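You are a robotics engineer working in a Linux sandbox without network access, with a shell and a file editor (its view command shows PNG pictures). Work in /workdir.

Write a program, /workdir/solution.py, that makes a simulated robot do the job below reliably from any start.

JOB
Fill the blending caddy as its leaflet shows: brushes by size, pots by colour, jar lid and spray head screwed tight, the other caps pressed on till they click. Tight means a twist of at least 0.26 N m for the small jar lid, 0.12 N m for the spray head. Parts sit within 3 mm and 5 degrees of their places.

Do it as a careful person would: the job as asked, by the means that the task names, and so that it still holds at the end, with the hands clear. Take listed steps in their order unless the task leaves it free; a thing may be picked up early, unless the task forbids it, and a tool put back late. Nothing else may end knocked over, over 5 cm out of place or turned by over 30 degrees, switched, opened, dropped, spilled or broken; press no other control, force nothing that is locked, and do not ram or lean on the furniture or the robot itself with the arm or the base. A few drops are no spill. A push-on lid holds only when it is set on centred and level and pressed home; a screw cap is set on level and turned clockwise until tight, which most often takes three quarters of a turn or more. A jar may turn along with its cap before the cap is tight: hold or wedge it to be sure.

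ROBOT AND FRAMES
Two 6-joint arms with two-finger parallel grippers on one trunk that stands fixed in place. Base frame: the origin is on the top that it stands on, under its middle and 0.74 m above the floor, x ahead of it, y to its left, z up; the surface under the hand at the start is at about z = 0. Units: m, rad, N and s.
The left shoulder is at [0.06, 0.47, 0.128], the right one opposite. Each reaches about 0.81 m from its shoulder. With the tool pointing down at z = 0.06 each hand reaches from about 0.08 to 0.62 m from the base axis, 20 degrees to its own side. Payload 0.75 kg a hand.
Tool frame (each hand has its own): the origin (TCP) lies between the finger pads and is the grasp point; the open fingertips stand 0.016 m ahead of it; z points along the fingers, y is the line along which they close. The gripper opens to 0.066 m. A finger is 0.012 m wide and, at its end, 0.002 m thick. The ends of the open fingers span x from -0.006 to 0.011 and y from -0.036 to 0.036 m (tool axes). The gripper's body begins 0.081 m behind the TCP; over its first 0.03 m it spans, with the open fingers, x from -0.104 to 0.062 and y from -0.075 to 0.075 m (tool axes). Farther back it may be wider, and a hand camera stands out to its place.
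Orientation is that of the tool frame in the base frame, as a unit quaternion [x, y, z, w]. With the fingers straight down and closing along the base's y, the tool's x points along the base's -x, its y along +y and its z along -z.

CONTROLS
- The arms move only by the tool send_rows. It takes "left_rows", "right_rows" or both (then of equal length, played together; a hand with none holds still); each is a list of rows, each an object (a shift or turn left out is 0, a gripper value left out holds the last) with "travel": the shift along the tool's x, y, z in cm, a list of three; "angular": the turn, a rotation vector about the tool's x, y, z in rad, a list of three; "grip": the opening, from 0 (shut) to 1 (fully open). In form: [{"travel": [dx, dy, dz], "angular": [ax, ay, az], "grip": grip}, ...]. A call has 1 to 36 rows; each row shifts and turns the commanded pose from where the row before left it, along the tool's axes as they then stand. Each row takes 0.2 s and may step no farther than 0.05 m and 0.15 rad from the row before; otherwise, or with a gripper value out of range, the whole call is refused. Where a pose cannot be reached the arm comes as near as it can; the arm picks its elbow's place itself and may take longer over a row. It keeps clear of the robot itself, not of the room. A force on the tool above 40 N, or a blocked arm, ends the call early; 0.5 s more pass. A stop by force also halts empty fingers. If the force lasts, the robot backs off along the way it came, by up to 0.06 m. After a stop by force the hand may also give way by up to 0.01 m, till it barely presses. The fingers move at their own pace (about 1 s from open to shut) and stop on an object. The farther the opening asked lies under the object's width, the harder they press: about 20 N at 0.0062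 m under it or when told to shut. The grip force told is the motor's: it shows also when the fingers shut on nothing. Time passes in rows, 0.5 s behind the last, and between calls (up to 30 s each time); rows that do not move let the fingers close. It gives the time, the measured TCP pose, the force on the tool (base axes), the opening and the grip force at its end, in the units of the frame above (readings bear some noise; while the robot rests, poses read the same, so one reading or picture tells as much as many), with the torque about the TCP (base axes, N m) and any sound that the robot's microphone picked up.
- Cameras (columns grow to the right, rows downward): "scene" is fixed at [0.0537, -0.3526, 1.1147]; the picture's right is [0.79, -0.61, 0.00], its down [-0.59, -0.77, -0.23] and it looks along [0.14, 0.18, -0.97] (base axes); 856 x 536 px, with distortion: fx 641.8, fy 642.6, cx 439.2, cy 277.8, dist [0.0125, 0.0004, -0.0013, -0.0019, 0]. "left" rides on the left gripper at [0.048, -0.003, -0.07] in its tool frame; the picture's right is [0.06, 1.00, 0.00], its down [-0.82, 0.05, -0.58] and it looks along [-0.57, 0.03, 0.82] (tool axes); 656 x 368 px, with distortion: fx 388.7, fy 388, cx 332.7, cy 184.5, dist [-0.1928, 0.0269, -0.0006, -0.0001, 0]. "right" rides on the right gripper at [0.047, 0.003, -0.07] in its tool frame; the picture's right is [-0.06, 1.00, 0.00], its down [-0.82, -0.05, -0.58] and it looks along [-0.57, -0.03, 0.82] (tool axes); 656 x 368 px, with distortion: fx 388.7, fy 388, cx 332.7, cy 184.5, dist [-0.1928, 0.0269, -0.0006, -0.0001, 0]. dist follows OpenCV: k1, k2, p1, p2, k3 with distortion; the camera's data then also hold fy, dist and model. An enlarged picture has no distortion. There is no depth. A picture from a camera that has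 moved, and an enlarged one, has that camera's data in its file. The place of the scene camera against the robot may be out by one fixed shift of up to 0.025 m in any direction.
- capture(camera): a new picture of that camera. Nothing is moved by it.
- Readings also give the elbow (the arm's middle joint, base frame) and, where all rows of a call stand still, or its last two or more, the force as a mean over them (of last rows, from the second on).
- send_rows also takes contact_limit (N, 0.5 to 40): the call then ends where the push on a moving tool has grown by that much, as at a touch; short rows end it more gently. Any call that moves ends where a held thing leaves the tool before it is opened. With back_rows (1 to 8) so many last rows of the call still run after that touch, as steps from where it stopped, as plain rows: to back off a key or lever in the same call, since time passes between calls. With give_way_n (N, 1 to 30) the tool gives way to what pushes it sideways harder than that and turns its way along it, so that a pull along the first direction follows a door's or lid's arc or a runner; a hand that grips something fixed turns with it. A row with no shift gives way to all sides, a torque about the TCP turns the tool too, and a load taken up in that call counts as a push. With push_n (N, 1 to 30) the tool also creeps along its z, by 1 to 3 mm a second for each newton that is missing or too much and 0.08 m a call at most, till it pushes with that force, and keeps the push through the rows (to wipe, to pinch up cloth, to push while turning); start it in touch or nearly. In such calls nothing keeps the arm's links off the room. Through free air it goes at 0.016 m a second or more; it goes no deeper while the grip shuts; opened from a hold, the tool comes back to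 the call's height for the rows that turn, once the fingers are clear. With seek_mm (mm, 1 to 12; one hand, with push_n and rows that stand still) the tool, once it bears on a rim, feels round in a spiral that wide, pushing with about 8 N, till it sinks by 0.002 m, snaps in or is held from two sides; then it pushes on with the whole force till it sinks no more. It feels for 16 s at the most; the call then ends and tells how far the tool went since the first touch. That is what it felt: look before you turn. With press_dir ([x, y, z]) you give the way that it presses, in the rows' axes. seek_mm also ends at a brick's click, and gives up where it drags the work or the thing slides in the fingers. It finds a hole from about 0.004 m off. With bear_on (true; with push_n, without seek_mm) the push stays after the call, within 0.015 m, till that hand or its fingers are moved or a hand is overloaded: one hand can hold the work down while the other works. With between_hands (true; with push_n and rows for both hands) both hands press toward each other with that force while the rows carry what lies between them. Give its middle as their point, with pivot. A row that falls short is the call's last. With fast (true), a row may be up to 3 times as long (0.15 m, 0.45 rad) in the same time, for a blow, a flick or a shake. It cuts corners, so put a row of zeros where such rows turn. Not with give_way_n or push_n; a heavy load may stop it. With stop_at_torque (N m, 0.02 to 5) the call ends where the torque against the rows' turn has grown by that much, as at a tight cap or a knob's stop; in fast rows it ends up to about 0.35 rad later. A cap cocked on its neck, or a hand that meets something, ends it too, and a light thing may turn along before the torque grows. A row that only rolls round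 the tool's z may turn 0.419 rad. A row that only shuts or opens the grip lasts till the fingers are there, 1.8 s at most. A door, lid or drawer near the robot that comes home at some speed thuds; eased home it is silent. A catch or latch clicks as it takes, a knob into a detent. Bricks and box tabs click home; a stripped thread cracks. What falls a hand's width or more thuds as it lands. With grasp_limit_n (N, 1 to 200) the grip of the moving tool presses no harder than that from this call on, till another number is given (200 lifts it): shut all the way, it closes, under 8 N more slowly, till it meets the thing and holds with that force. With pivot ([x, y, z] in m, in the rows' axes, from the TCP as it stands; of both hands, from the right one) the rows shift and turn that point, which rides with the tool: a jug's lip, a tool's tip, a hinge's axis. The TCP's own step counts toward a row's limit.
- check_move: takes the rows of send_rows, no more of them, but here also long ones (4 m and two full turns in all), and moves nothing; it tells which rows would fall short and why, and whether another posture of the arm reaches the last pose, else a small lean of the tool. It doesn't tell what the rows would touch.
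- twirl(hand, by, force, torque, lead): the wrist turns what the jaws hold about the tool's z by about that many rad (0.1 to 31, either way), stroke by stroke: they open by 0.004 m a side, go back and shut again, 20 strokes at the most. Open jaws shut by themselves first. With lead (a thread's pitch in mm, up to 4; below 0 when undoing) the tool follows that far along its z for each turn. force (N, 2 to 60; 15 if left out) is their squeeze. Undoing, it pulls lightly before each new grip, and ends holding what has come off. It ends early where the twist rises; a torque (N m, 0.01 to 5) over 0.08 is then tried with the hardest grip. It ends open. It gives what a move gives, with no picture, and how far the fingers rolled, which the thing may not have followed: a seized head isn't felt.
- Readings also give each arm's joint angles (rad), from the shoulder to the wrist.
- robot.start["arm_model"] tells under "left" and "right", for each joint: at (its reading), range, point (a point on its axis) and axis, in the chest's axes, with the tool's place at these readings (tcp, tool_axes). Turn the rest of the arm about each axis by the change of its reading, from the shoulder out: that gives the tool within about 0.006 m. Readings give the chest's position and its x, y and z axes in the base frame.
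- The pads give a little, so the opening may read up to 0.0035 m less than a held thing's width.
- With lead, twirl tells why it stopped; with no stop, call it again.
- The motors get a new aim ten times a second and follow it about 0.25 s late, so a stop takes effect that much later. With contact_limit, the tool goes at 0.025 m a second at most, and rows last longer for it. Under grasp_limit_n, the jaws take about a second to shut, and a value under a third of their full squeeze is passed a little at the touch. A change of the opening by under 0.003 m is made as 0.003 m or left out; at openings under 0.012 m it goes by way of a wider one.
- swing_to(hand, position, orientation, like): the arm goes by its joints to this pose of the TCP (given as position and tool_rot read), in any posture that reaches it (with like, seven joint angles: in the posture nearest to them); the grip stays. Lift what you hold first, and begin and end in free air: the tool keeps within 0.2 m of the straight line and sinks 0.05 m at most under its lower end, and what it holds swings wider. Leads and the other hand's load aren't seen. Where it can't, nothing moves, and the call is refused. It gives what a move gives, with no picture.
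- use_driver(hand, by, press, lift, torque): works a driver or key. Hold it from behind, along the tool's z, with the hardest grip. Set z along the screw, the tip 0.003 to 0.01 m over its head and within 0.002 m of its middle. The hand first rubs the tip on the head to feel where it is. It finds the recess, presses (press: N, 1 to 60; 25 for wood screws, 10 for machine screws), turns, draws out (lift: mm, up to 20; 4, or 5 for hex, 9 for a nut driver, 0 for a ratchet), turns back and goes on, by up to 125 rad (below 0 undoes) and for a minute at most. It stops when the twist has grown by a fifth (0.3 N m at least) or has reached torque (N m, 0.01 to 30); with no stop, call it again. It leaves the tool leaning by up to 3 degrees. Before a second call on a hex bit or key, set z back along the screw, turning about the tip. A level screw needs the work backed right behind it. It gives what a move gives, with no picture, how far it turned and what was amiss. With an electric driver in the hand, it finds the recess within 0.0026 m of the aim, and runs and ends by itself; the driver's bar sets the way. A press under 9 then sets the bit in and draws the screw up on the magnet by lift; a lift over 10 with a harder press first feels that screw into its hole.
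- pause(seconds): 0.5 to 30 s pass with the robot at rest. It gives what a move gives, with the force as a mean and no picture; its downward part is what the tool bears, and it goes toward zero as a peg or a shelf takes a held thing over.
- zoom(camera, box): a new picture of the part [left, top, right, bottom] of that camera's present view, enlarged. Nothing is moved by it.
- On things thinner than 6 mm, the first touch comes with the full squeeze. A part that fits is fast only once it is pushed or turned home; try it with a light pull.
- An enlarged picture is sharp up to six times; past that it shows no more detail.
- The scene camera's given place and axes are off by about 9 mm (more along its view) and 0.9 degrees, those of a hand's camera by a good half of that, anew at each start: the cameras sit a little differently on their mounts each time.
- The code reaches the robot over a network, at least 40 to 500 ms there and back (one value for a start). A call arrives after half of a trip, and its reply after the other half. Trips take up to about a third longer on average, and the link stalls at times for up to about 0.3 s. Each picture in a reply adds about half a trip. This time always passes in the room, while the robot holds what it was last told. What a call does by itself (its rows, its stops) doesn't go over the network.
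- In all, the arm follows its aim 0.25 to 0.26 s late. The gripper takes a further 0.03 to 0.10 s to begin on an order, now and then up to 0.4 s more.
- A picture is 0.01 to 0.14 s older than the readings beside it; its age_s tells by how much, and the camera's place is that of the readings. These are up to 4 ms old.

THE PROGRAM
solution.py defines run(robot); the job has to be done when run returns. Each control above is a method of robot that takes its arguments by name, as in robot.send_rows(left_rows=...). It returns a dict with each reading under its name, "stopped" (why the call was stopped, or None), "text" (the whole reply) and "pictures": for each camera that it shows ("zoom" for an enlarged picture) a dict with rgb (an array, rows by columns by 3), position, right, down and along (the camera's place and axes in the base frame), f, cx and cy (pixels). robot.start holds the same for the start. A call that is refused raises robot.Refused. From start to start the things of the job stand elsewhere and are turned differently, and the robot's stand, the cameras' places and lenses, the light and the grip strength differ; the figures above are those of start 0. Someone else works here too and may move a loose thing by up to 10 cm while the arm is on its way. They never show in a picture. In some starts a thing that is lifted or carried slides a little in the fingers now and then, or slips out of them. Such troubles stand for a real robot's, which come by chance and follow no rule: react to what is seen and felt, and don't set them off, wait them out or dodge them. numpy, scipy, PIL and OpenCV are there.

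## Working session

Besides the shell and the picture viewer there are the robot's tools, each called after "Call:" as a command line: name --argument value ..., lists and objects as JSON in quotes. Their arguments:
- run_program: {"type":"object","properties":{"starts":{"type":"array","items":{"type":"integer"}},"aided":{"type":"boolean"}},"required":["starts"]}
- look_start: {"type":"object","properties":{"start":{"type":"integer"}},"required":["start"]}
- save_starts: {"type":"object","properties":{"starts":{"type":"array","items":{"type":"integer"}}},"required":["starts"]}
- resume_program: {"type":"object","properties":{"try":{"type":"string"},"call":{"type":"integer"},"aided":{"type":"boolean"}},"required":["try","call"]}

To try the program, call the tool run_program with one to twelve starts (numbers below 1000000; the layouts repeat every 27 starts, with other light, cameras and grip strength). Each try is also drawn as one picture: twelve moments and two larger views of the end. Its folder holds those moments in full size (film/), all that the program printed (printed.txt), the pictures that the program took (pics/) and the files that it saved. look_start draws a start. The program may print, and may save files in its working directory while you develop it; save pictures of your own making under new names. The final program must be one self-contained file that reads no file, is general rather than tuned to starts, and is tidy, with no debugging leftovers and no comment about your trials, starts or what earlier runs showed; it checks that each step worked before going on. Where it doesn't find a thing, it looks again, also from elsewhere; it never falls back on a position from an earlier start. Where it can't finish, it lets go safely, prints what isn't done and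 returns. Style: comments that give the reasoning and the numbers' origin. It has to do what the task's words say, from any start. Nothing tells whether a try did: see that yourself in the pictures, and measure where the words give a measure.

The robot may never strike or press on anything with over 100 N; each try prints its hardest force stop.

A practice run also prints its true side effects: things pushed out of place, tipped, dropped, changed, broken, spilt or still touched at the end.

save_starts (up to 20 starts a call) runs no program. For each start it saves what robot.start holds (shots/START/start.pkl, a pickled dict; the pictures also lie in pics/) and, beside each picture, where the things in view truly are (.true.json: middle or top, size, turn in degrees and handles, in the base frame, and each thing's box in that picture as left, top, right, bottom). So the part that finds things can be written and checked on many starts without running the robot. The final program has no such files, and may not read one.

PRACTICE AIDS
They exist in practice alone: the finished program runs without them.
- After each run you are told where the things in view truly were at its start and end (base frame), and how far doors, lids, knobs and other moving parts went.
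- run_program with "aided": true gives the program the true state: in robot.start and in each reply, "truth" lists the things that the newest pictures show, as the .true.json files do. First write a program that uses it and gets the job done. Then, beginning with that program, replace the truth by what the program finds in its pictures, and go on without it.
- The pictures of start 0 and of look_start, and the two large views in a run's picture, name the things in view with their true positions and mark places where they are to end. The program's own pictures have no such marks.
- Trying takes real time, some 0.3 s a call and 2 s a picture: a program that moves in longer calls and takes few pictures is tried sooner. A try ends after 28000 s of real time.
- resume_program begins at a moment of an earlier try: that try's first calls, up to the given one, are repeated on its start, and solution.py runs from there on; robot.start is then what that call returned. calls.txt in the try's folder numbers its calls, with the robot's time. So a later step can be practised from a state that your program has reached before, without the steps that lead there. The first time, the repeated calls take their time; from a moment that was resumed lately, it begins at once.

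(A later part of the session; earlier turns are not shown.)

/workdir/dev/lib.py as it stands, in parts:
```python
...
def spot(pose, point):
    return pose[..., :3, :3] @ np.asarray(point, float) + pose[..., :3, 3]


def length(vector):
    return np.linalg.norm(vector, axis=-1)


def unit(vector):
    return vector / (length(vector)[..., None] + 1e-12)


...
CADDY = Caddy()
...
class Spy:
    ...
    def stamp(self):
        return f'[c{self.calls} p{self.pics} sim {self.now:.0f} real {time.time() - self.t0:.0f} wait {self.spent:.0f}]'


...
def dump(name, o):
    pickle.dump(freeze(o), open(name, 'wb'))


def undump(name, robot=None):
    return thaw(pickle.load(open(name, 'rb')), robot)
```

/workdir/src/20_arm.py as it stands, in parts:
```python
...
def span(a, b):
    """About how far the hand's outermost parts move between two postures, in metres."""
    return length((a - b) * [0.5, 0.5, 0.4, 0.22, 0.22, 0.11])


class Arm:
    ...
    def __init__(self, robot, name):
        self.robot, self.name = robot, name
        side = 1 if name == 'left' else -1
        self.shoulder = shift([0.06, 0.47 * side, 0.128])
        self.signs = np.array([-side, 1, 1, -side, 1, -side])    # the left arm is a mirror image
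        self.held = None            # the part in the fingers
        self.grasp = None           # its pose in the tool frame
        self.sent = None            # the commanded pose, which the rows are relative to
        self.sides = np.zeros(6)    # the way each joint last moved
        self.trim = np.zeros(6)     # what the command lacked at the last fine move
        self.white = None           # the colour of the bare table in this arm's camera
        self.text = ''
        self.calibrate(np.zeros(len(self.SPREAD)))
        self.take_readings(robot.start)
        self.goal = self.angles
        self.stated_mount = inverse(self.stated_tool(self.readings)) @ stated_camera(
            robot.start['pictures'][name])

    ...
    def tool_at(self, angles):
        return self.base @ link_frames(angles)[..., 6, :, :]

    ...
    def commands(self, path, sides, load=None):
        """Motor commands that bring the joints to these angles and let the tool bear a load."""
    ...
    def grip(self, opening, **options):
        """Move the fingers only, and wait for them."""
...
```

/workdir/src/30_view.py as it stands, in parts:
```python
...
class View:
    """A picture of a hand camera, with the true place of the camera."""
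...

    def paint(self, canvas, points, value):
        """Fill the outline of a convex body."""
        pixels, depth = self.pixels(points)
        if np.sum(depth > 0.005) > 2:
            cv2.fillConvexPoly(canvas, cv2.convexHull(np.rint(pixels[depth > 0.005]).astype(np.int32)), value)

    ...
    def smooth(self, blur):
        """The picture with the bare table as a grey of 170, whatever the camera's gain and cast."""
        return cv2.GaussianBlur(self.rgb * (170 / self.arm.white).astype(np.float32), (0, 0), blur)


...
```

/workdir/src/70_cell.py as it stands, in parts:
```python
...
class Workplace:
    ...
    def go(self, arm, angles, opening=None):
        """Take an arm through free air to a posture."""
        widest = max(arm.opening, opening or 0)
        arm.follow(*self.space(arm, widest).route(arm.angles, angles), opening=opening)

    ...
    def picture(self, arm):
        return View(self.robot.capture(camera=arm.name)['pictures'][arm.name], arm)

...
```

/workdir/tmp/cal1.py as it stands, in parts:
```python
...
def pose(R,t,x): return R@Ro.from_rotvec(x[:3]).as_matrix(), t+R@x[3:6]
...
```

```bash
cd /workdir && cat src/50_space.py src/60_find.py
```

```text
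# ------------------------------------------------------------------------------------------------
# Keeping clear of things
# ------------------------------------------------------------------------------------------------

def box_balls(low, high, pad):
    """Balls (x, y, z, radius) that stand for a box: large ones inside, small ones along its edges."""
    low, high = np.array(low), np.array(high)
    radius = (high - low).min() / 2
    inner = grid(*(np.linspace(a + radius, b - radius, int((b - a) / radius / 1.7 + 0.1)) for a, b in zip(low, high)))
    outer = grid(*(np.linspace(a, b, int((b - a) / 0.02) + 2) for a, b in zip(low, high)))
    outer = outer[np.sum((outer == low) | (outer == high), 1) >= 2]
    return np.vstack([np.c_[inner, np.full(len(inner), radius + pad)], np.c_[outer, np.full(len(outer), pad)]])


# The gripper in its tool frame, measured in pictures: slide rail, camera, motor, second camera.
GRIPPER_BODY = np.vstack([
    box_balls([-0.025, -0.075, -0.1], [0.042, 0.075, -0.073], 3 * MM),
    box_balls([0.03, -0.011, -0.092], [0.063, 0.011, -0.068], 3 * MM),
    box_balls([-0.03, -0.03, -0.135], [0.03, 0.03, -0.1], 3 * MM),
    box_balls([-0.11, -0.024, -0.14], [-0.025, 0.024, -0.093], 4 * MM)])
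WRIST_BALLS = np.array([[0, 0, z, 0.042] for z in (-0.15, -0.175, -0.2)])
FOREARM_BALLS = np.array([[0, 0, z, 0.042] for z in np.linspace(0, 0.27, 10)])
UPPER_ARM_BALLS = np.array([[0, 0, z, 0.05] for z in np.linspace(0.18, 0.3, 4)] + [[0.06, 0, 0.3, 0.055]])
FAR = 0.03    # more room than this is no better


def finger_balls(opening):
    balls = []
    for z in (0.016, 0.009, 0.001, -0.008, -0.018, -0.029, -0.041, -0.053, -0.065):
        low, high, inner, outer = finger_section(z, opening)
        pad = 0.3 * MM + 0.03 * (0.016 - z)
        balls += [[x, side * y, z, pad] for side in (-1, 1) for y in (inner, outer)
                  for x in np.linspace(low, high, 2 if z > -0.005 else 4)]
    return np.array(balls)


def arm_solids(arm):
    """An arm as an obstacle for the other one."""
    frames = arm.base @ link_frames(arm.angles)
    shoulder, elbow, wrist, tool = frames[1, :3, 3], frames[2, :3, 3], frames[4, :3, 3], frames[6]
    reach = arm.opening / 2
    return [rod(shoulder, elbow, 0.07), rod(elbow, wrist, 0.045), rod(wrist, spot(tool, -0.1 * Z), 0.045),
            box(tool, [-0.025, -0.075, -0.1], [0.063, 0.075, -0.068]),
            box(tool, [-0.11, -0.024, -0.14], [0, 0.024, -0.093])] + [
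        box(tool, [low, -reach - width, z - 0.021], [high, reach + width, z])
        for z in (0.016, -0.005, -0.026, -0.047)
        for low, high, _, width in [finger_section(z - 0.021, 0)]]


class Space:
    """The room that an arm has, with its fingers at some opening and perhaps a part in them.

    cargo are balls in the tool frame. upright is the direction in the tool frame that has to keep
    pointing up, for things that could spill.
    """

    def __init__(self, arm, solids, opening, cargo=np.zeros((0, 4)), upright=None):
        self.arm, self.solids, self.upright = arm, solids, upright
        self.hand = np.vstack([GRIPPER_BODY, cargo, finger_balls(opening), WRIST_BALLS])
        self.bulky = len(GRIPPER_BODY) + len(cargo)
        self.radii = np.r_[self.hand[:, 3], FOREARM_BALLS[:, 3], UPPER_ARM_BALLS[:, 3]]

    def room(self, angles, floor=True):
        """The least distance to any obstacle for each set of angles; negative if it collides or is NaN.

        Without floor, the table only counts where it is hit: low grasps have to come close to it.
        """
        flat = np.reshape(angles, (-1, 6))
        room = np.full(len(flat), -1.0)
        usable = np.flatnonzero(self.arm.in_range(flat))
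        for first in range(0, len(usable), 500):
            room[usable[first:first + 500]] = self.measure(flat[usable[first:first + 500]], floor)
        return room.reshape(np.shape(angles)[:-1])

    def measure(self, angles, floor):
        frames = self.arm.base @ link_frames(angles)
        balls = np.concatenate([moved(frames[:, 6], self.hand[:, :3]), moved(frames[:, 3], FOREARM_BALLS[:, :3]),
                                moved(frames[:, 1], UPPER_ARM_BALLS[:, :3])], 1)
        gaps = balls[..., 2] - self.radii
        if not floor:
            gaps = np.where(gaps > 0, FAR, gaps)
        # The hand and its cargo against the arm's own forearm, a rod 0.03 m in radius.
        own = moved(inverse(frames[:, 3]) @ frames[:, 6], self.hand[:self.bulky, :3])
        own[..., 2] -= np.clip(own[..., 2], 0, FOREARM - 0.03)
        own = (length(own) - 0.03 - self.radii[:self.bulky]).min(1)
        low, high = (balls - self.radii[:, None]).min(1) - FAR, (balls + self.radii[:, None]).max(1) + FAR
        for solid in self.solids:
            near = np.flatnonzero(np.all((high > solid.low) & (low < solid.high), 1))
            if len(near):
                reach = self.radii[:, None] + FAR
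                which, ball = np.nonzero(np.all((balls[near] + reach > solid.low) & (balls[near] - reach < solid.high), 2))
                which = near[which]
                gaps[which, ball] = np.minimum(gaps[which, ball], solid.distance(balls[which, ball]) - self.radii[ball])
        return np.minimum(gaps.min(1), np.where(own > 0, FAR, own))

    def levelled(self, path):
        """The nearest postures with the cargo upright."""
        if self.upright is None:
            return path
        tools = self.arm.tool_at(path)
        return self.arm.angles_for(about(tools[..., :3, 3], swing(tools[..., :3, :3] @ self.upright, Z)) @ tools)

    def route(self, start, goal, margin=0.012):
        """Legs of a way through free air. Near its two ends it needs no more room than they have."""
        ends = np.array([start, goal])
        end_places, end_room = self.arm.tool_at(ends)[:, :3, 3], self.room(ends)

        def leg(a, b):
            path = np.linspace(a, b, int(span(a, b) / 0.008) + 2)
            path[1:-1] = self.levelled(path[1:-1]) if len(path) > 2 else path[1:-1]
            if not abs(np.diff(path, axis=0)).max() < 0.25:
                return None
            away = length(self.arm.tool_at(path)[:, None, :3, 3] - end_places)
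            needed = np.minimum(margin, (end_room - 1.5 * MM + 0.1 * away).min(1))
            clear = np.all(self.room(path[::5]) >= needed[::5]) and np.all(self.room(path) >= needed)
            return path if clear else None

        def straightened(stops):
            legs, at = [], 0
            while at < len(stops) - 1:
                for to in range(len(stops) - 1, at, -1):
                    path = leg(stops[at], stops[to])
                    if path is not None:
                        break
                else:
                    return None
                legs.append(path)
                at = to
            return legs

        # Straight, or over the top: both ends raised to one height.
        for height in np.arange(end_places[:, 2].min(), 0.46, 0.04):
            lift = shift(np.maximum(height - end_places[:, 2:], 0) * Z)
            raised = self.arm.angles_for(lift @ self.arm.tool_at(ends))
            legs = straightened([start, *raised[self.room(raised) > margin], goal])
            if legs:
                return legs
        # Else two trees of random stops grow toward each other.
        rng = np.random.default_rng(0)
        trees = [[[start]], [[goal]]]
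        for attempt in range(1500):
            mine, other = trees[attempt % 2], trees[1 - attempt % 2]
            stop = start + (goal - start) * rng.uniform(-0.1, 1.1, 6) + rng.normal(size=6) * rng.uniform(0.1, 0.9)
            branch = min(mine, key=lambda stops: span(stops[-1], stop))
            stop = self.levelled(branch[-1] + (stop - branch[-1]) * min(1, 0.3 / span(branch[-1], stop)))
            if self.room(stop) < 0 or leg(branch[-1], stop) is None:
                continue
            mine.append(branch + [stop])
            meet = min(other, key=lambda stops: span(stops[-1], stop))
            if leg(stop, meet[-1]) is not None:
                stops = mine[-1] + meet[::-1]
                legs = straightened(stops[::-1] if attempt % 2 else stops)
                if legs:
                    return legs
        raise Trouble(f'no free way for the {self.arm.name} arm')


# ------------------------------------------------------------------------------------------------
# Finding things in the survey pictures
# ------------------------------------------------------------------------------------------------

TABLE = (-0.12, -0.82), (0.72, 0.42)    # the part of the table that the hands can reach


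def table_colour(views):
    """The commonest of the brighter colours in some pictures: that of the bare table."""
    colours = np.vstack([view.rgb[::4, ::4][view.fingers[::4, ::4] == 0] for view in views]) + 1.0
    colours = colours[colours.sum(1) > np.median(colours.sum(1))]
    logs = np.log(colours)
    centre = np.median(logs, 0)
    for _ in range(6):
        off = logs - centre
        centre = logs[(abs(off.mean(1)) < 0.25) & (off.std(1) < 0.04)].mean(0)
    return np.exp(centre)


def edge_directions(image, seen, blur=0.8):
    """Edge direction as cosine and sine of twice its angle, scaled to 1 for any clear edge."""
    logs = cv2.GaussianBlur(np.log(image + 20), (0, 0), blur)
    gx, gy = (cv2.Sobel(logs, cv2.CV_32F, dx, 1 - dx) / 8 for dx in (0, 1))
    seen = cv2.erode(seen.astype(np.float32), np.ones((7, 7), np.uint8))
    xx, yy, xy = (gx * gx).mean(2), (gy * gy).mean(2), (gx * gy).mean(2)
    scale = seen / (xx + yy + 0.012 ** 2)
    return (xx - yy) * scale, 2 * xy * scale, seen


def ring_scores(directions, radius, width):
    """At each cell, the share of a circle round it that lies on an edge, and the share in sight."""
    offsets = np.arange(-int(radius + 2 * width + 1), int(radius + 2 * width + 1) + 1)
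    x, y = np.meshgrid(offsets, offsets, indexing='ij')
    ring = np.exp(-0.5 * ((np.hypot(x, y) - radius) / width) ** 2)
    ring, angle = ring / ring.sum(), 2 * np.arctan2(y, x)
    cosine, sine, seen = (cv2.filter2D(layer, -1, ring * factor, borderType=cv2.BORDER_CONSTANT)
                          for layer, factor in zip(directions, (np.cos(angle), np.sin(angle), 1)))
    return cosine + sine, seen


def search_caddy(view):
    """The pose on the table at which the caddy's twelve holes match a picture best, and the match."""
    plan = Plan(*TABLE, 2 * MM)
    directions = edge_directions(*plan.redraw(view, CADDY.TOP))
    holes = np.array(list(CADDY.HOLES.values()))
    rings = {radius: np.pad(ring_scores(directions, radius / plan.step, 1.2)[0], 80) for radius in set(holes[:, 2])}
    best = 0, np.eye(4)
    for yaw in np.arange(0, 360, 2) * DEG:
        cells = np.rint(moved(turn(2, yaw), holes) / plan.step).astype(int) + 80
        score = sum(rings[radius][i:i + plan.shape[0], j:j + plan.shape[1]]
                    for (i, j, _), radius in zip(cells, holes[:, 2]))
        cell = np.unravel_index(score.argmax(), plan.shape)
        if score[cell] > best[0]:
            best = score[cell], shift([*plan.cells[cell], 0]) @ turn(2, yaw)
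    return best


def sight_caddy(view, pose, slack):
    """The caddy's pose as one picture shows it, if the camera's aim is off by up to slack (rad)."""
    steps = np.arange(-slack, slack + 1e-6, 0.012)
    tries = view.pose @ twist(grid(steps, steps, [-slack / 3, 0, slack / 3], [0], [0], [0])) @ inverse(view.pose) @ pose
    pose = tries[score_poses(view, CADDY.outline, tries, 3).argmax()]
    fit = Fit([view], CADDY, pose, np.r_[[0.1] * 3, [0.03] * 3], (10, 7, 5, 3, 2, 1.5))
    return fit if fit.count > 90 and fit.share > 0.6 else None


class Sighting:
    """The caddy's pose in the frame of a camera, with weights that say how sure each direction is."""

    def __init__(self, view, fit):
        self.arm, self.readings = view.arm, view.readings
        self.mount = inverse(view.arm.stated_tool(view.readings)) @ view.stated
        self.caddy = inverse(view.pose) @ fit.pose
        carry = untwist(self.caddy @ twist(np.eye(6) * 1e-6) @ inverse(self.caddy)).T / 1e-6
        # The arm repeats a posture to about 0.5 mrad and 0.15 mm.
        covariance = carry @ fit.covariance @ carry.T + np.diag(np.r_[[5e-4] * 3, [1.5e-4] * 3] ** 2)
        self.weights = np.linalg.cholesky(np.linalg.inv(covariance)).T


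def adjust(arms, sightings, caddy):
    """Calibrate the arms so that all sightings show the caddy at one place, flat on the table."""
    count = len(Arm.SPREAD)
    stacks = [[np.array([getattr(one, name) for one in sightings if one.arm is arm])
               for name in ('readings', 'mount', 'caddy', 'weights')] for arm in arms]

    def misses(values):
        pose = caddy @ twist(np.r_[0, 0, values[:3], 0])
        found = []
        for arm, errors, (readings, mounts, seen, weights) in zip(arms, values[3:].reshape(-1, count), stacks):
            arm.calibrate(errors)
            found.append(errors / Arm.SPREAD)
            if len(readings):
                cameras = arm.tool_at(arm.true_angles(readings)) @ mounts @ arm.mount_error
                found.append((weights @ untwist(inverse(cameras) @ pose @ inverse(seen))[..., None]).ravel())
        return np.concatenate(found)

    values = np.concatenate([np.zeros(3)] + [arm.errors for arm in arms])
    for loss in ('linear', 'soft_l1'):
        values = least_squares(misses, values, x_scale=0.01, loss=loss, f_scale=2, max_nfev=15).x
    return caddy @ twist(np.r_[0, 0, values[:3], 0]), misses(values)
```

```bash
cd /workdir && cat src/70_cell.py dev/e1.py dev/harness.py build.py dev/t_fake.py; ls runs shots/0 shots/0/pics tmp
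```

```text
# ------------------------------------------------------------------------------------------------
# The workplace: both arms, what is known about the table, and ways to look at it
# ------------------------------------------------------------------------------------------------

DOWN = turn(1, np.pi)    # fingers down, closing along y, the camera on the side of the shoulder


class Workplace:
    def __init__(self, robot):
        self.robot = robot
        self.left, self.right = self.arms = Arm(robot, 'left'), Arm(robot, 'right')
        self.caddy = None
        self.wall = -0.615      # y of the wall on the right, at its nearest until it has been seen
        self.leaflet = None
        self.parts = {}
        self.views = []         # the survey pictures
        self.sightings = []

    def other(self, arm):
        return self.left if arm is self.right else self.right

    def furniture(self):
        """The fixed things in the arms' way. The towel rail belongs to the wall; the rest to the robot."""
        world = np.eye(4)
        solids = [box(world, [-1, -1.5, -1], [1.5, self.wall, 1]), box(world, [0.7, -1.5, -1], [1.5, 1.5, 1]),
                  rod([0.005, self.wall + 0.064, 0.366], [-0.5, self.wall + 0.064, 0.366], 0.008),
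                  rod([0, 0, 0], [0, 0, 0.06], 0.05), rod([0, 0, 0.03], [-0.15, 0, 0.55], 0.025),
                  rod([-0.11, 0, 0.56], [-0.11, 0, 0.78], 0.09), box(world, [0.53, 0.36, 0], [0.7, 0.9, 0.26])]
        for arm in self.arms:
            solids += [box(arm.shoulder, [-0.2, -0.11, -0.128], [0.11, 0.11, -0.06]),
                       Solid(arm.shoulder, [0.07, 0.07, 0.05], True)]
        if self.leaflet is None:
            solids.append(box(shift([0.46, 0, 0]) @ turn(1, 38 * DEG), [0, -0.8, 0], [0.2, -0.05, 0.32]))
        return solids

    def obstacles(self, arm, without=()):
        solids = self.furniture() + arm_solids(self.other(arm))
        if not self.parts:
            # Until the parts are found, the whole table counts as covered up to the tallest of them.
            return solids + [box(np.eye(4), [-0.1, -0.8, 0], [0.7, 0.8, 0.115])]
        return solids

    def space(self, arm, opening=None, without=()):
        return Space(arm, self.obstacles(arm, without), arm.opening if opening is None else opening)

    def go(self, arm, angles, opening=None):
        """Take an arm through free air to a posture."""
        widest = max(arm.opening, opening or 0)
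        arm.follow(*self.space(arm, widest).route(arm.angles, angles), opening=opening)

    def park(self, arm):
        """Out of the other arm's way, in front of its own shoulder."""
        angles = arm.angles_for(shift([0.34, 0.48 if arm is self.left else -0.42, 0.3]) @ DOWN)
        if span(arm.angles, angles) > 0.03:
            self.go(arm, angles)

    def picture(self, arm):
        return View(self.robot.capture(camera=arm.name)['pictures'][arm.name], arm)

    def viewpoints(self, arm, target, distances, tilts):
        """Free postures that aim the arm's camera at a point, and how far from plumb it looks in each."""
        distance, tilt, side, roll = grid(distances, np.array(tilts) * DEG, np.arange(12) * 30 * DEG,
                                          np.arange(12) * 30 * DEG).T
        cameras = (shift(target) @ turn(2, side) @ turn(1, np.pi - tilt) @ turn(2, roll + side)
                   @ shift(-distance[:, None] * Z))
        angles = arm.angles_for(cameras @ inverse(arm.mount))
        free = self.space(arm, FULL_OPENING).room(angles) > 0.015
        return angles[free], tilt[free]

    def survey(self):
        """Pictures of the whole table from above. Open fingers hide the least of it."""
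        rows = {self.left: [(0.04, 0.25), (0.27, 0.27), (0.5, 0.25), (0.52, 0.05), (0.29, 0.07), (0.1, 0.06)],
                self.right: [(0.3, -0.62), (0.3, -0.44), (0.5, -0.32), (0.5, -0.12), (0.3, -0.08),
                             (0.28, -0.26), (0.08, -0.14)]}
        for arm, targets in rows.items():
            self.park(self.other(arm))
            for target in targets:
                angles, tilts = self.viewpoints(arm, [*target, 0], [0.3, 0.36], [0, 12, 24, 36, 48])
                if len(angles):
                    self.go(arm, angles[np.argmin(0.5 * tilts + span(angles, arm.angles))], FULL_OPENING)
                    self.views.append(self.picture(arm))
            arm.white = table_colour([view for view in self.views if view.arm is arm])

    def calibrate(self):
        """Look at the caddy from many postures of each arm, and work out how the readings are off."""
        guesses = sorted(((*search_caddy(view), view) for view in self.views), key=lambda guess: -guess[0])
        for _, self.caddy, view in guesses:
            fit = sight_caddy(view, self.caddy, 0.036)
            if fit is not None:
                self.note(view, fit)
                break
        else:
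            raise Trouble('the caddy is not in sight')
        for arm, count in ((self.right, 12), (self.left, 8)):
            self.park(self.other(arm))
            pool, _ = self.viewpoints(arm, self.caddy[:3, 3], [0.22, 0.29], [5, 20, 35, 48])
            # Postures as unlike each other as can be, visited nearest first.
            chosen = [pool[np.argmin(span(pool, arm.angles))]]
            while len(chosen) < count:
                apart = length((pool[:, None] - np.array(chosen)) * [2, 1.5, 1.5, 1, 1.5, 0.5]).min(1)
                chosen.append(pool[apart.argmax()])
            while chosen:
                self.go(arm, chosen.pop(np.argmin(span(np.array(chosen), arm.angles))))
                view = self.picture(arm)
                known = sum(one.arm is arm for one in self.sightings)
                fit = sight_caddy(view, self.caddy, 0.144 if known < 3 else 0.048)
                if fit is not None:
                    self.note(view, fit)
        for view in self.views:
            view.place()

    def note(self, view, fit):
        self.sightings.append(Sighting(view, fit))
        self.caddy, self.misses = adjust(self.arms, self.sightings, self.caddy)


def run(robot):
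    robot = Spy(robot); w = Workplace(robot)
    truth = robot.start.get('truth')
    extra = []; cal = []; fing = []
    old = w.picture
    def picture(arm):
        v = old(arm); cal.append(v); return v
    w.picture = picture
    try:
        w.survey(); print('survey', robot.stamp(), w.left.white, w.right.white)
        w.calibrate(); print('cal', robot.stamp(), len(w.sightings), np.median(abs(w.misses)), untwist(w.caddy))
        del w.picture
        for a in w.arms: print(a.name, (a.errors[:8] / DEG).round(2), (a.errors[8:] * 1e3).round(1))
        w.park(w.left); a = w.right
        rng = np.random.default_rng(0)
        for k in range(4):
            T = shift([rng.uniform(.3, .4), rng.uniform(-.15, 0.05), .16]) @ turn(2, rng.uniform(0, 1)) @ turn(1, np.pi - rng.uniform(0, .5))
            w.go(a, a.angles_for(shift(.02 * Z) @ T)); c = robot.calls; a.creep(T); print('creep', robot.calls - c, (a.tool - T)[:3, 3] * 1e3)
            T = shift(-.003 * Z) @ T; a.step(a.angles_for(T)); print('   down', (a.tool - T)[:3, 3] * 1e3)
        for o in (.066, .045, .03, .015, .008):
            a.grip(o); fing.append(w.picture(a))
        a.grip(.066)
        for tgt in ([0, -.6, .36], [0, -.6, .36], [0.05, -.47, .1], [0, 0, .2], [0, 0, .3], [.3, -.7, .1]):
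            an, ti = w.viewpoints(a, tgt, [.3, .36, .42], [60, 75, 90, 105])
            if len(an):
                prev = [v.eye for v in extra] or [Z]
                far = length((a.tool_at(an) @ a.mount)[:, None, :3, 3] - np.array(prev)).min(1)
                w.go(a, an[np.argmax(far - .15 * span(an, a.angles))]); extra.append(w.picture(a))
    except Exception: traceback.print_exc()
    print(robot.stamp()); w.__dict__.pop('picture', 0)
    dump('w.pkl', dict(w=w, extra=extra, truth=truth, cal=cal, fing=fing))
# ---- development harness (not part of the final program) ----
import pickle, time, traceback, os, zlib
np.set_printoptions(precision=4, suppress=True, linewidth=180)


class Spy:
    def __init__(self, robot, calls=0):
        self.robot, self.calls, self.start, self.Refused = robot, calls, robot.start, robot.Refused
        self.t0, self.spent, self.now, self.last, self.pics = time.time(), 0, 0, robot.start, 0

    def __getattr__(self, name):
        def call(**kw):
            self.calls += 1
            t = time.time()
            r = getattr(self.robot, name)(**kw)
            self.spent += time.time() - t
            self.now = r.get('time', self.now); self.last = r
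            self.pics += name in ('capture', 'zoom')
            return r
        return call

    def stamp(self):
        return f'[c{self.calls} p{self.pics} sim {self.now:.0f} real {time.time() - self.t0:.0f} wait {self.spent:.0f}]'


def freeze(o, memo=None):
    """Plain-data copy of the program's objects."""
    memo = {} if memo is None else memo
    if id(o) in memo: return memo[id(o)][0]
    if isinstance(o, Spy): return {'__class': 'robot'}
    if type(o).__module__ == Spy.__module__:
        for k, v in list(globals().items()) + [(('SHAPES', k), v) for k, v in globals().get('SHAPES', {}).items()]:
            if v is o: return {'__class': 'global', 'name': k}
        d = {'__class': type(o).__name__}; memo[id(o)] = d, o
        for k, v in vars(o).items():
            if k == 'fingers': continue
            d[k] = {'__class': 'png', 'data': cv2.imencode('.png', v)[1].tobytes()} if k == 'rgb' else freeze(v, memo)
        return d
    if isinstance(o, dict): return {k: freeze(v, memo) for k, v in o.items()}
    if isinstance(o, (list, tuple)): return type(o)(freeze(v, memo) for v in o)
    return o


def thaw(d, robot=None, memo=None, top=True):
    memo = {} if memo is None else memo
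    def go(d):
        if id(d) in memo: return memo[id(d)]
        if isinstance(d, dict) and '__class' in d:
            c = d['__class']
            if c == 'robot': return robot
            if c == 'png': return cv2.imdecode(np.frombuffer(d['data'], np.uint8), 1)
            if c == 'global': return SHAPES[d['name'][1]] if isinstance(d['name'], tuple) else globals()[d['name']]
            o = object.__new__(globals()[c if c != 'Workplace' or 'Job' not in globals() else 'Job']); memo[id(d)] = o
            for k, v in d.items():
                if k != '__class': setattr(o, k, go(v))
            return o
        if isinstance(d, dict): return {k: go(v) for k, v in d.items()}
        if isinstance(d, (list, tuple)): return type(d)(go(v) for v in d)
        return d
    o = go(d)
    for v in memo.values():
        if isinstance(v, View):
            pose = v.pose
            if not getattr(v, 'keep', False): v.place()
    return o


def dump(name, o):
    pickle.dump(freeze(o), open(name, 'wb'))


def undump(name, robot=None):
    return thaw(pickle.load(open(name, 'rb')), robot)


"""build.py [dev/exp.py]  -> solution.py (with harness if an experiment is given); always writes dev/lib.py"""
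import sys,glob
body=''.join(open(f).read() for f in sorted(glob.glob('/workdir/src/*.py')))
h=open('/workdir/dev/harness.py').read()
open('/workdir/dev/lib.py','w').write(body+'\n\n'+h)
if len(sys.argv)>1:
    if sys.argv[1]=='final': open('/workdir/solution.py','w').write(body.rstrip()+'\n')
    else: open('/workdir/solution.py','w').write(body+'\n\n'+h+open(sys.argv[1]).read())
import sys; sys.path.insert(0,'/workdir/dev')
from lib import *
class Fake:
    class Refused(Exception): pass
    def __init__(s,n): s.start=pickle.load(open(f'/workdir/shots/{n}/start.pkl','rb'))
if __name__=='__main__':
  for n in (0,7,9,12):
    w=Workplace(Fake(n))
    for a in w.arms:
        v=View(w.robot.start['pictures'][a.name],a)
        print(a.name,a.readings,a.tool[:3,3]-w.robot.start[a.name+'_position'],untwist(a.stated_mount),w.space(a).room(a.angles))
        t=time.time(); sc,p=search_caddy(v); print(sc,p[:3,3],heading(p[:3,0])/DEG,time.time()-t)
        t=time.time(); f=sight_caddy(v,p,.144); print(f and (f.count,f.share,untwist(f.pose)),time.time()-t)
        im=v.rgb.copy(); im[v.fingers>0,0]=160; cv2.imwrite(f'/workdir/tmp/f_{n}_{a.name}.png',im[:,:,::-1])
    t=time.time(); an,ti=w.viewpoints(w.right,[.3,-.62,0],[.3,.36],[0,12,24,36,48],0); print(len(an),ti.min(),time.time()-t)
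    t=time.time(); legs=w.space(w.right).route(w.right.angles,an[0]); print([len(l) for l in legs],time.time()-t, [len(w.right.timed(l,1)) for l in legs])
runs:
002_start1
004_start4
005_start4
006_start4
007_start6
007_start7
008_start2
008_start25
009_start10
010_start3
010_start8
011_start0
011_start12
012_start12
013_start12
014_start12
015_start12
016_start12
017_start0

shots/0:
pics
start.pkl

shots/0/pics:
000_left.json
000_left.png
000_left.true.json
000_right.json
000_right.png
000_right.true.json
000_scene.json
000_scene.png
000_scene.true.json

tmp:
a.png
b.png
c.png
cal1.py
cal2.pkl
cal2.py
cal25.pkl
f_0_left.png
f_0_right.png
f_12_left.png
f_12_right.png
f_7_left.png
f_7_right.png
f_9_left.png
f_9_right.png
k.py
kin.py
mont.py
q.py
sc0.png
sc1.png
sc2.png
sc3.png
sc4.png
sc5.png
sc6.png
sc7.png
sc8.png
sc9.png
tr.py
u.py
v00.png
v01.png
v02.png
v03.png
v04.png
v05.png
v06.png
v07.png
v08.png
v09.png
v10.png
v11.png
v12.png
```

```bash
cd /workdir && python3 - <<'E'
s=open('src/20_arm.py').read()
s=s.replace("""        self.goal = self.angles
        command = self.commands(self.goal, 0 * self.sides)
""","""        command = self.commands(self.angles, 0 * self.sides)
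""")
open('src/20_arm.py','w').write(s)
E
python3 build.py dev/e1.py; ls start0/pics pics | head -30
```

```text
pics:

start0/pics:
000_left.json
000_left.png
000_right.json
000_right.png
000_scene.json
000_scene.png
```

Call:
run_program --starts '[0]' --aided true

```text
start 0: the program ran to its end; ended at 243 s after 102 calls; force stops 0; side effects: none; picture: runs/018_start0/film.png
truly, at the start (base frame, m): blending caddy middle [0.295, -0.17, 0.045], turned -90.0 degrees; white paint pot middle [0.265, 0.032, 0.022], turned -83.0 degrees; teal paint pot middle [0.208, 0.104, 0.022], turned -146.0 degrees; blue paint pot middle [0.17, 0.043, 0.022], turned -89.0 degrees; purple paint pot middle [0.282, 0.102, 0.022], turned -91.0 degrees; small mist bottle middle [0.459, 0.052, 0.037], turned -173.0 degrees; small retarder jar middle [0.407, 0.203, 0.031], turned -96.0 degrees; rinse cup middle [0.477, -0.259, 0.033], turned -83.0 degrees; brush bridge middle [0.345, -0.355, 0.005], turned 0.0 degrees; white blending brush middle [0.343, -0.514, 0.018], turned 88.0 degrees; green blending brush middle [0.348, -0.411, 0.019], turned 88.0 degrees; blue blending brush middle [0.341, -0.621, 0.02], turned 88.0 degrees; red blending brush middle [0.351, -0.465, 0.021], turned 88.0 degrees; black blending brush middle [0.349, -0.569, 0.021], turned 88.0 degrees; white pot lid middle [0.309, 0.18, 0.006], turned -82.0 degrees; teal pot lid middle [0.357, 0.02, 0.006], turned -90.0 degrees
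truly, at the end (base frame, m): blending caddy middle [0.295, -0.17, 0.045], turned -90.0 degrees; white paint pot middle [0.265, 0.032, 0.022], turned -83.0 degrees; teal paint pot middle [0.208, 0.104, 0.022], turned -146.0 degrees; blue paint pot middle [0.17, 0.043, 0.022], turned -89.0 degrees; purple paint pot middle [0.282, 0.102, 0.022], turned -91.0 degrees; small mist bottle middle [0.459, 0.052, 0.037], turned -173.0 degrees; small retarder jar middle [0.407, 0.203, 0.031], turned -96.0 degrees; rinse cup middle [0.477, -0.259, 0.033], turned -83.0 degrees; brush bridge middle [0.345, -0.355, 0.005], turned 0.0 degrees; white blending brush middle [0.343, -0.514, 0.018], turned 88.0 degrees; green blending brush middle [0.348, -0.411, 0.019], turned 88.0 degrees; blue blending brush middle [0.341, -0.621, 0.02], turned 88.0 degrees; red blending brush middle [0.351, -0.465, 0.021], turned 88.0 degrees; black blending brush middle [0.349, -0.569, 0.021], turned 88.0 degrees; white pot lid middle [0.309, 0.18, 0.006], turned -82.0 degrees; teal pot lid middle [0.357, 0.02, 0.006], turned -90.0 degrees
survey [c30 p13 sim 61 real 31 wait 29] [191.9484 184.8479 168.1151] [81.5147 79.9971 74.1068]
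cal [c74 p33 sim 198 real 107 wait 91] 21 0.5705388178888879 [-0.     -0.     -1.5712  0.2938 -0.1677  0.    ]
left [-0.92  0.27  0.32  2.27 -0.77 -3.9   0.02  0.01] [ 1.5 -3.7 -6.3  0.9  6.7 -0.6  0.5 -6.3 -0.  -0.2  0.4 -0.1]
right [-0.63  0.28 -0.27  2.29  0.4   2.11 -0.   -0.02] [ 1.8  3.4  4.2 -3.7  4.1 -3.7  2.3  0.  -0.   0.2 -0.4 -0.8]
creep 7 [-0.1156 -0.2735  0.2763]
   down [0.597  0.1121 1.0799]
creep 16 [0.0026 0.151  4.312 ]
   down [ 0.2139 -0.6442  3.0113]
Traceback (most recent call last):
  File "solution.py", line 1151, in run
    w.go(a, a.angles_for(shift(.02 * Z) @ T)); c = robot.calls; a.creep(T); print('creep', robot.calls - c, (a.tool - T)[:3, 3] * 1e3)
    ~~~~^^^^^^^^^^^^^^^^^^^^^^^^^^^^^^^^^^^^^
  File "solution.py", line 989, in go
    arm.follow(*self.space(arm, widest).route(arm.angles, angles), opening=opening)
                ~~~~~~~~~~~~~~~~~~~~~~~~~~~~~^^^^^^^^^^^^^^^^^^^^
  File "solution.py", line 813, in route
    for height in np.arange(end_places[:, 2].min(), 0.46, 0.04):
                  ~~~~~~~~~^^^^^^^^^^^^^^^^^^^^^^^^^^^^^^^^^^^^
ValueError: arange: cannot compute length
[c102 p33 sim 243 real 125 wait 108]
```

View /workdir/start0/pics/000_scene.png

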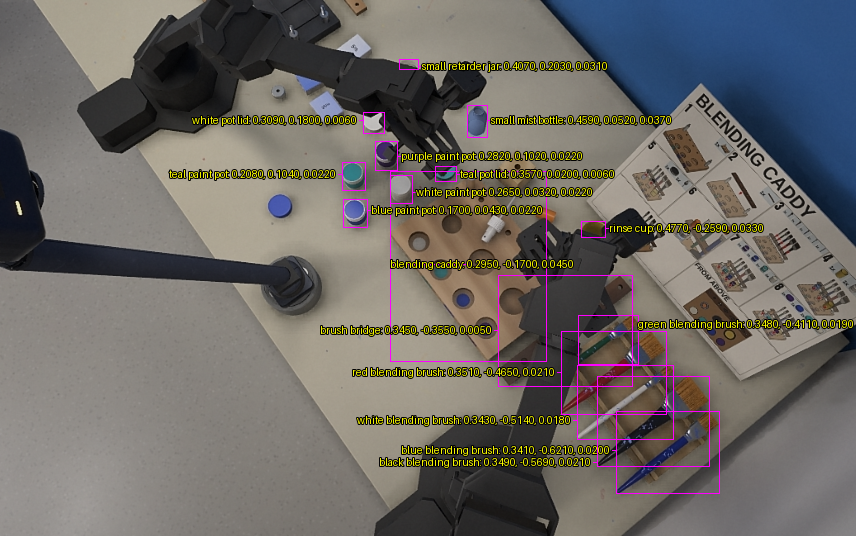

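```bash
cd /workdir && cat > tmp/a1.py <<'E'
import sys; sys.path.insert(0,'/workdir/dev')
from t_fake import *
d=undump('/workdir/runs/018_start0/w.pkl'); w=d['w']
ims=[]
for v in w.views:
    im=np.clip(v.smooth(.3),0,255).astype(np.uint8)
    cs,_=cv2.findContours(v.fingers,cv2.RETR_LIST,cv2.CHAIN_APPROX_NONE); cv2.drawContours(im,cs,-1,(255,0,0),1)
    ims.append(cv2.resize(im,(492,276),interpolation=cv2.INTER_AREA))
while len(ims)%3: ims.append(0*ims[0])
cv2.imwrite('tmp/a.png',np.vstack([np.hstack(ims[i:i+3]) for i in range(0,len(ims),3)])[:,:,::-1])
print(d['truth'][:2])
E
python3 tmp/a1.py; cat runs/018_start0/calls.txt | tail -30 | cut -c1-200
```

```text
[{'name': 'blending caddy', 'centre': [0.295, -0.17, 0.045], 'size': [0.29, 0.194, 0.089], 'yaw': -90.0, 'tilt': 0, 'foot_top_z': [0.0, 0.089]}, {'name': 'white paint pot', 'centre': [0.265, 0.032, 0.022], 'size': [0.038, 0.038, 0.044], 'yaw': -83.0, 'tilt': 0, 'foot_top_z': [0.0, 0.044]}]
73 198.2 s send_rows
74 198.6 s capture
75 204.5 s send_rows
76 208.2 s send_rows
77 209.6 s send_rows
78 211.0 s send_rows
79 212.2 s send_rows
80 213.4 s send_rows
81 214.8 s send_rows
82 216.0 s send_rows
83 217.2 s send_rows
84 218.4 s send_rows
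85 220.9 s send_rows
86 222.2 s send_rows
87 223.4 s send_rows
88 224.6 s send_rows
89 225.9 s send_rows
90 227.3 s send_rows
91 228.5 s send_rows
92 229.7 s send_rows
93 231.1 s send_rows
94 232.3 s send_rows
95 233.6 s send_rows
96 235.0 s send_rows
97 236.3 s send_rows
98 237.6 s send_rows
99 239.1 s send_rows
100 240.3 s send_rows
101 241.5 s send_rows
102 242.8 s send_rows
```

View /workdir/tmp/a.png

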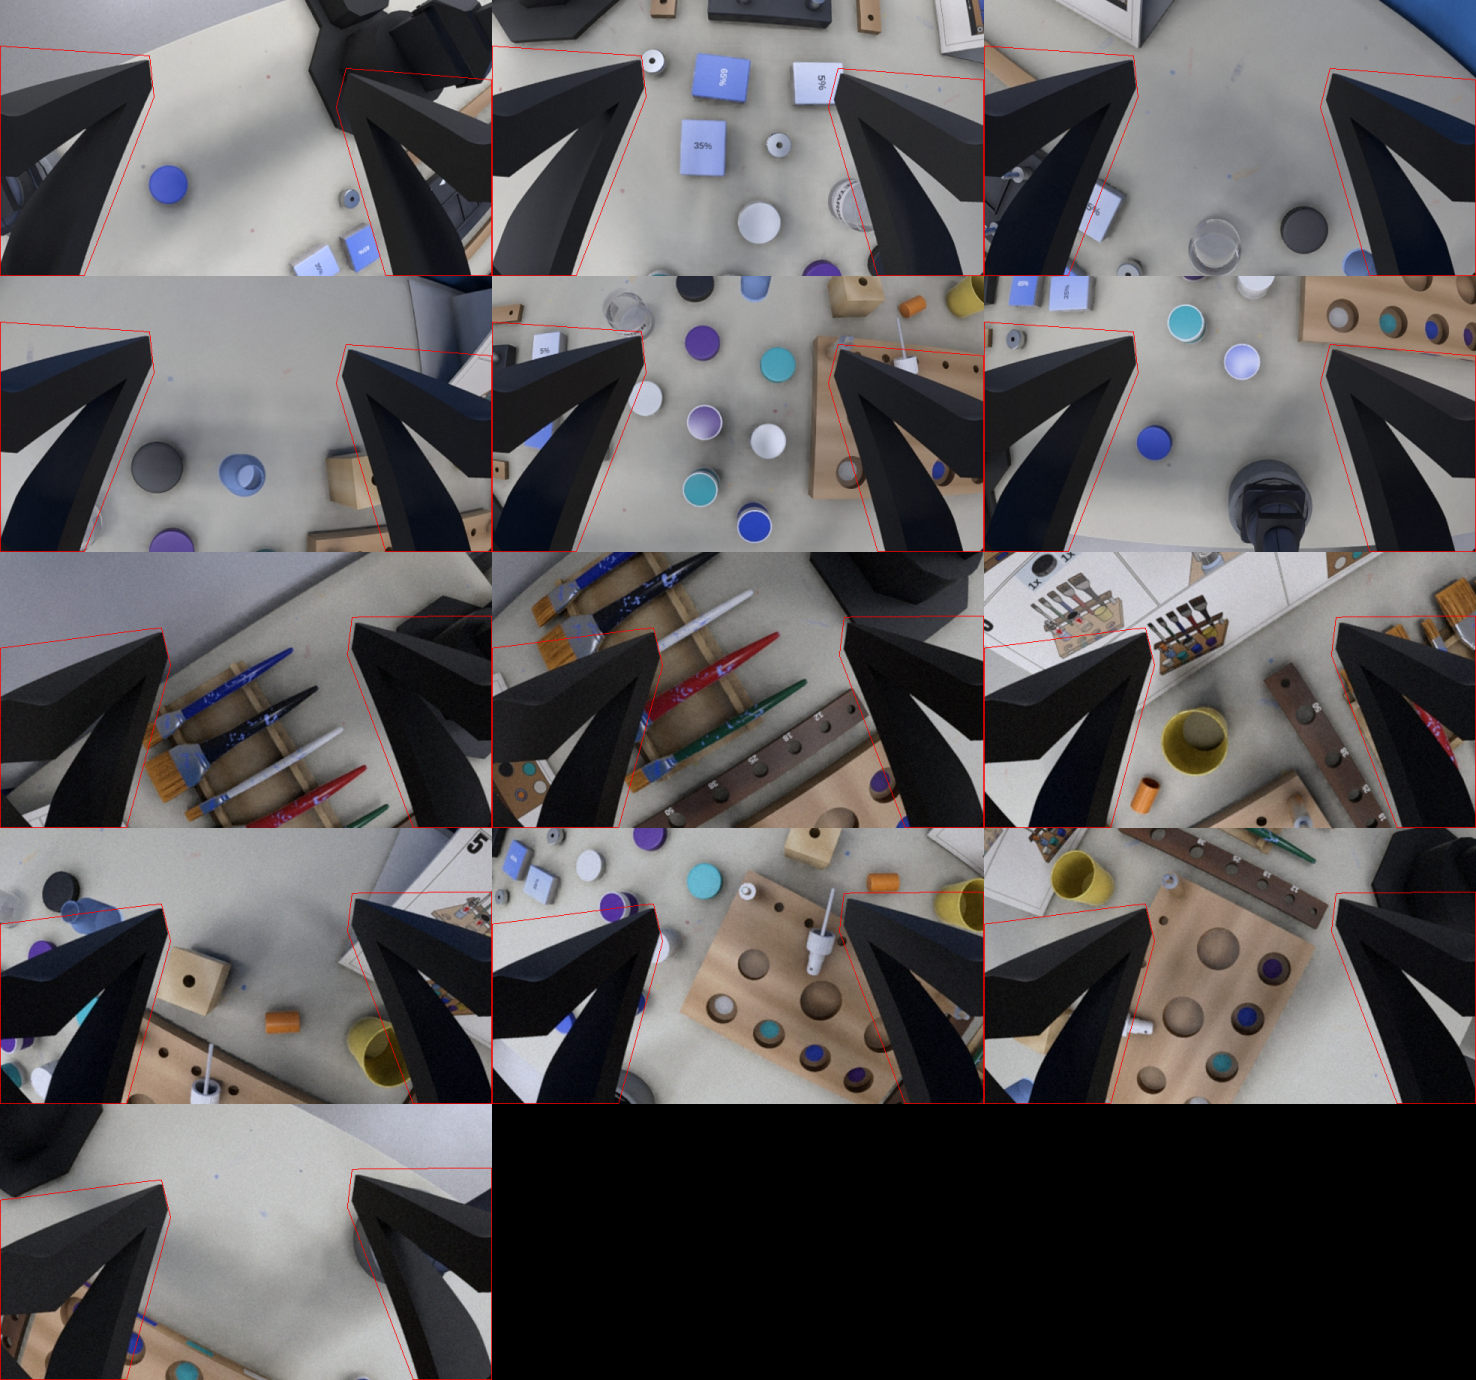

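```bash
cd /workdir && python3 - <<'E'
s=open('src/30_view.py').read()
s=s.replace('''    def paint(self, canvas''','''    def on_level(self, pixels, height):
        """The points at a height that these pixels show."""
        matrix = np.array([[self.focal[0], 0, self.centre[0]], [0, self.focal[1], self.centre[1]], [0, 0, 1]])
        flat = cv2.undistortPointsIter(np.array(pixels, float).reshape(-1, 1, 2), matrix, np.array(self.dist, float),
                                       None, None, (cv2.TERM_CRITERIA_COUNT, 30, 0))[:, 0]
        rays = np.c_[flat, np.ones(len(flat))] @ self.pose[:3, :3].T
        return self.eye + rays * ((height - self.eye[2]) / rays[:, 2:])

    def paint(self, canvas''')
open('src/30_view.py','w').write(s)
s=open('src/70_cell.py').read()
s=s.replace('''    def viewpoints(''','''    def close_up(self, arm, points):
        """An enlarged picture round these points."""
        lens = self.robot.start['pictures'][arm.name]
        size = np.array(lens['rgb'].shape[1::-1])
        view = View(lens, arm)
        view.pose = arm.tool @ arm.mount
        view.eye = view.pose[:3, 3]
        pixels = view.pixels(points)[0]
        half = size / 2 * np.clip((np.ptp(pixels, axis=0) / size).max() * 1.1, 1 / 6, 1)
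        middle = np.clip((pixels.min(0) + pixels.max(0)) / 2, half, size - half)
        frame = np.rint(np.r_[middle - half, middle + half]).astype(int).tolist()
        return View(self.robot.zoom(camera=arm.name, box=frame)['pictures']['zoom'], arm)

    def viewpoints(''')
open('src/70_cell.py','w').write(s)
E
cat > dev/e3.py <<'E'
def run(robot):
    robot = Spy(robot); d = undump('/workdir/runs/018_start0/w.pkl', robot); w = d['w']
    T = {t['name']: np.array(t['centre']) + [-.001, .002, 0] for t in d['truth']}
    V = w.views
    things = {'jar lid': (V[3].on_level([209, 255], .014)[0] * [1, 1, .5], .04), 'bottle': (T['small mist bottle'], .05), 'jar': (T['small retarder jar'], .05),
              'teal lid': (T['teal pot lid'], .035), 'teal pot': (T['teal paint pot'], .04), 'white pot': (T['white paint pot'], .04),
              'spray': (V[10].on_level([437, 140], .036)[0], .055), 'block': (V[9].on_level([253, 203], .055)[0] * [1, 1, .5], .05),
              'overcap': (V[9].on_level([376, 259], .01)[0], .03), 'cup': (T['rinse cup'], .05),
              'post': (spot(w.caddy, CADDY.POSTS[0] + .06 * Z), .04)}
    print(things)
    out = {}; fing = []
    a = w.right
    try:
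        for o in (.066, .045, .03, .015, .008):
            a.grip(o); fing.append(w.picture(a))
        a.grip(.066)
        for name, (p, r) in things.items():
            got = []
            for tilts in ([0, 10], [55], [65, 75]):
                an, ti = w.viewpoints(a, p, [.2, .26, .32, .4, .48], tilts)
                if not len(an): print('no view', name, tilts); continue
                eyes = (a.tool_at(an) @ a.mount)[:, :3, 3]
                cost = span(an, a.angles) * .3 + length(eyes - p) - .3 * ti
                if len(got) > 1: cost += .3 * abs(unit(eyes - p)[:, :2] @ unit(got[-1].eye - p)[:2])
                w.go(a, an[cost.argmin()])
                got.append(w.close_up(a, p + r * np.vstack([np.eye(3), -np.eye(3)])))
            out[name] = got
        for name in ['brush bridge'] + [c + ' blending brush' for c in 'green red white black blue'.split()]:
            p = T[name]; got = []
            for dx in ((-.1, 0, .1) if 'bridge' in name else (-.055, .055)):
                q = p + dx * X
                an, ti = w.viewpoints(a, q, [.2, .26], [0, 10, 20, 30])
                cams = a.tool_at(an) @ a.mount
                cost = span(an, a.angles) * .2 + length(cams[:, :3, 3] - q) + .3 * ti - .3 * abs(cams[:, 0, 0])
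                w.go(a, an[cost.argmin()])
                got.append(w.close_up(a, q + np.array([[-.062, -.03, 0], [.062, .03, 0]])))
            out[name] = got
        got = []
        for name in ('green blending brush', 'blue blending brush'):
          for dx in (-.055, .055):
            q = T[name] + dx * X
            an, ti = w.viewpoints(a, q, [.3, .4, .5], [55, 65, 72])
            cams = a.tool_at(an) @ a.mount
            cost = span(an, a.angles) * .1 + length(cams[:, :3, 3] - q) * .5 - .5 * ti - 1 * abs(cams[:, 0, 0])
            w.go(a, an[cost.argmin()])
            got.append(w.close_up(a, q + np.array([[-.062, -.03, 0], [.062, .03, 0]])))
        out['side'] = got
        extra = []
        for tgt in ([0, -.6, .36], [0, -.6, .36], [0.05, -.47, .1], [0, 0, .2], [0, 0, .3], [.3, -.7, .1], [.55, -.4, .1]):
            an, ti = w.viewpoints(a, tgt, [.3, .36, .42], [60, 75, 90, 105])
            if len(an):
                prev = [v.eye for v in extra] or [Z]
                far = length((a.tool_at(an) @ a.mount)[:, None, :3, 3] - np.array(prev)).min(1)
                w.go(a, an[np.argmax(far - .15 * span(an, a.angles))]); extra.append(w.picture(a))
        out['room'] = extra
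    except Exception: traceback.print_exc()
    print(robot.stamp())
    dump('m.pkl', dict(w=w, out=out, fing=fing, things=things, truth=d['truth']))
E
python3 build.py dev/e3.py
```

```text
(no output)
```

Call:
resume_program --try "018_start0" --call 102

```text
start 0: the program ran to its end; ended at 261 s after 12 calls; force stops 0; side effects: none; picture: runs/019_start0/film.png
truly, at the start (base frame, m): blending caddy middle [0.295, -0.17, 0.045], turned -90.0 degrees; white paint pot middle [0.265, 0.032, 0.022], turned -83.0 degrees; teal paint pot middle [0.208, 0.104, 0.022], turned -146.0 degrees; blue paint pot middle [0.17, 0.043, 0.022], turned -89.0 degrees; purple paint pot middle [0.282, 0.102, 0.022], turned -91.0 degrees; small mist bottle middle [0.459, 0.052, 0.037], turned -173.0 degrees; small retarder jar middle [0.407, 0.203, 0.031], turned -96.0 degrees; rinse cup middle [0.477, -0.259, 0.033], turned -83.0 degrees; brush bridge middle [0.345, -0.355, 0.005], turned 0.0 degrees; white blending brush middle [0.343, -0.514, 0.018], turned 88.0 degrees; green blending brush middle [0.348, -0.411, 0.019], turned 88.0 degrees; blue blending brush middle [0.341, -0.621, 0.02], turned 88.0 degrees; red blending brush middle [0.351, -0.465, 0.021], turned 88.0 degrees; black blending brush middle [0.349, -0.569, 0.021], turned 88.0 degrees; white pot lid middle [0.309, 0.18, 0.006], turned -82.0 degrees; teal pot lid middle [0.357, 0.02, 0.006], turned -90.0 degrees
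truly, at the end (base frame, m): blending caddy middle [0.295, -0.17, 0.045], turned -90.0 degrees; white paint pot middle [0.265, 0.032, 0.022], turned -83.0 degrees; teal paint pot middle [0.208, 0.104, 0.022], turned -146.0 degrees; blue paint pot middle [0.17, 0.043, 0.022], turned -89.0 degrees; purple paint pot middle [0.282, 0.102, 0.022], turned -91.0 degrees; small mist bottle middle [0.459, 0.052, 0.037], turned -173.0 degrees; small retarder jar middle [0.407, 0.203, 0.031], turned -96.0 degrees; rinse cup middle [0.477, -0.259, 0.033], turned -83.0 degrees; brush bridge middle [0.345, -0.355, 0.005], turned 0.0 degrees; white blending brush middle [0.343, -0.514, 0.018], turned 88.0 degrees; green blending brush middle [0.348, -0.411, 0.019], turned 88.0 degrees; blue blending brush middle [0.341, -0.621, 0.02], turned 88.0 degrees; red blending brush middle [0.351, -0.465, 0.021], turned 88.0 degrees; black blending brush middle [0.349, -0.569, 0.021], turned 88.0 degrees; white pot lid middle [0.309, 0.18, 0.006], turned -82.0 degrees; teal pot lid middle [0.357, 0.02, 0.006], turned -90.0 degrees
{'jar lid': (array([0.4614, 0.1302, 0.007 ]), 0.04), 'bottle': (array([0.458, 0.054, 0.037]), 0.05), 'jar': (array([0.406, 0.205, 0.031]), 0.05), 'teal lid': (array([0.356, 0.022, 0.006]), 0.035), 'teal pot': (array([0.207, 0.106, 0.022]), 0.04), 'white pot': (array([0.264, 0.034, 0.022]), 0.04), 'spray': (array([ 0.3652, -0.1253,  0.036 ]), 0.055), 'block': (array([ 0.4537, -0.0705,  0.0275]), 0.05), 'overcap': (array([ 0.4514, -0.1641,  0.01  ]), 0.03), 'cup': (array([ 0.476, -0.257,  0.033]), 0.05), 'post': (array([ 0.3695, -0.0388,  0.06  ]), 0.04)}
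Traceback (most recent call last):
  File "solution.py", line 1180, in run
    got.append(w.close_up(a, p + r * np.vstack([np.eye(3), -np.eye(3)])))
               ~~~~~~~~~~^^^^^^^^^^^^^^^^^^^^^^^^^^^^^^^^^^^^^^^^^^^^^^^
  File "solution.py", line 1010, in close_up
    lens = self.robot.start['pictures'][arm.name]
           ~~~~~~~~~~~~~~~~~~~~~~~~~~~~^^^^^^^^^^
KeyError: 'right'
[c12 p5 sim 261 real 9 wait 9]
```

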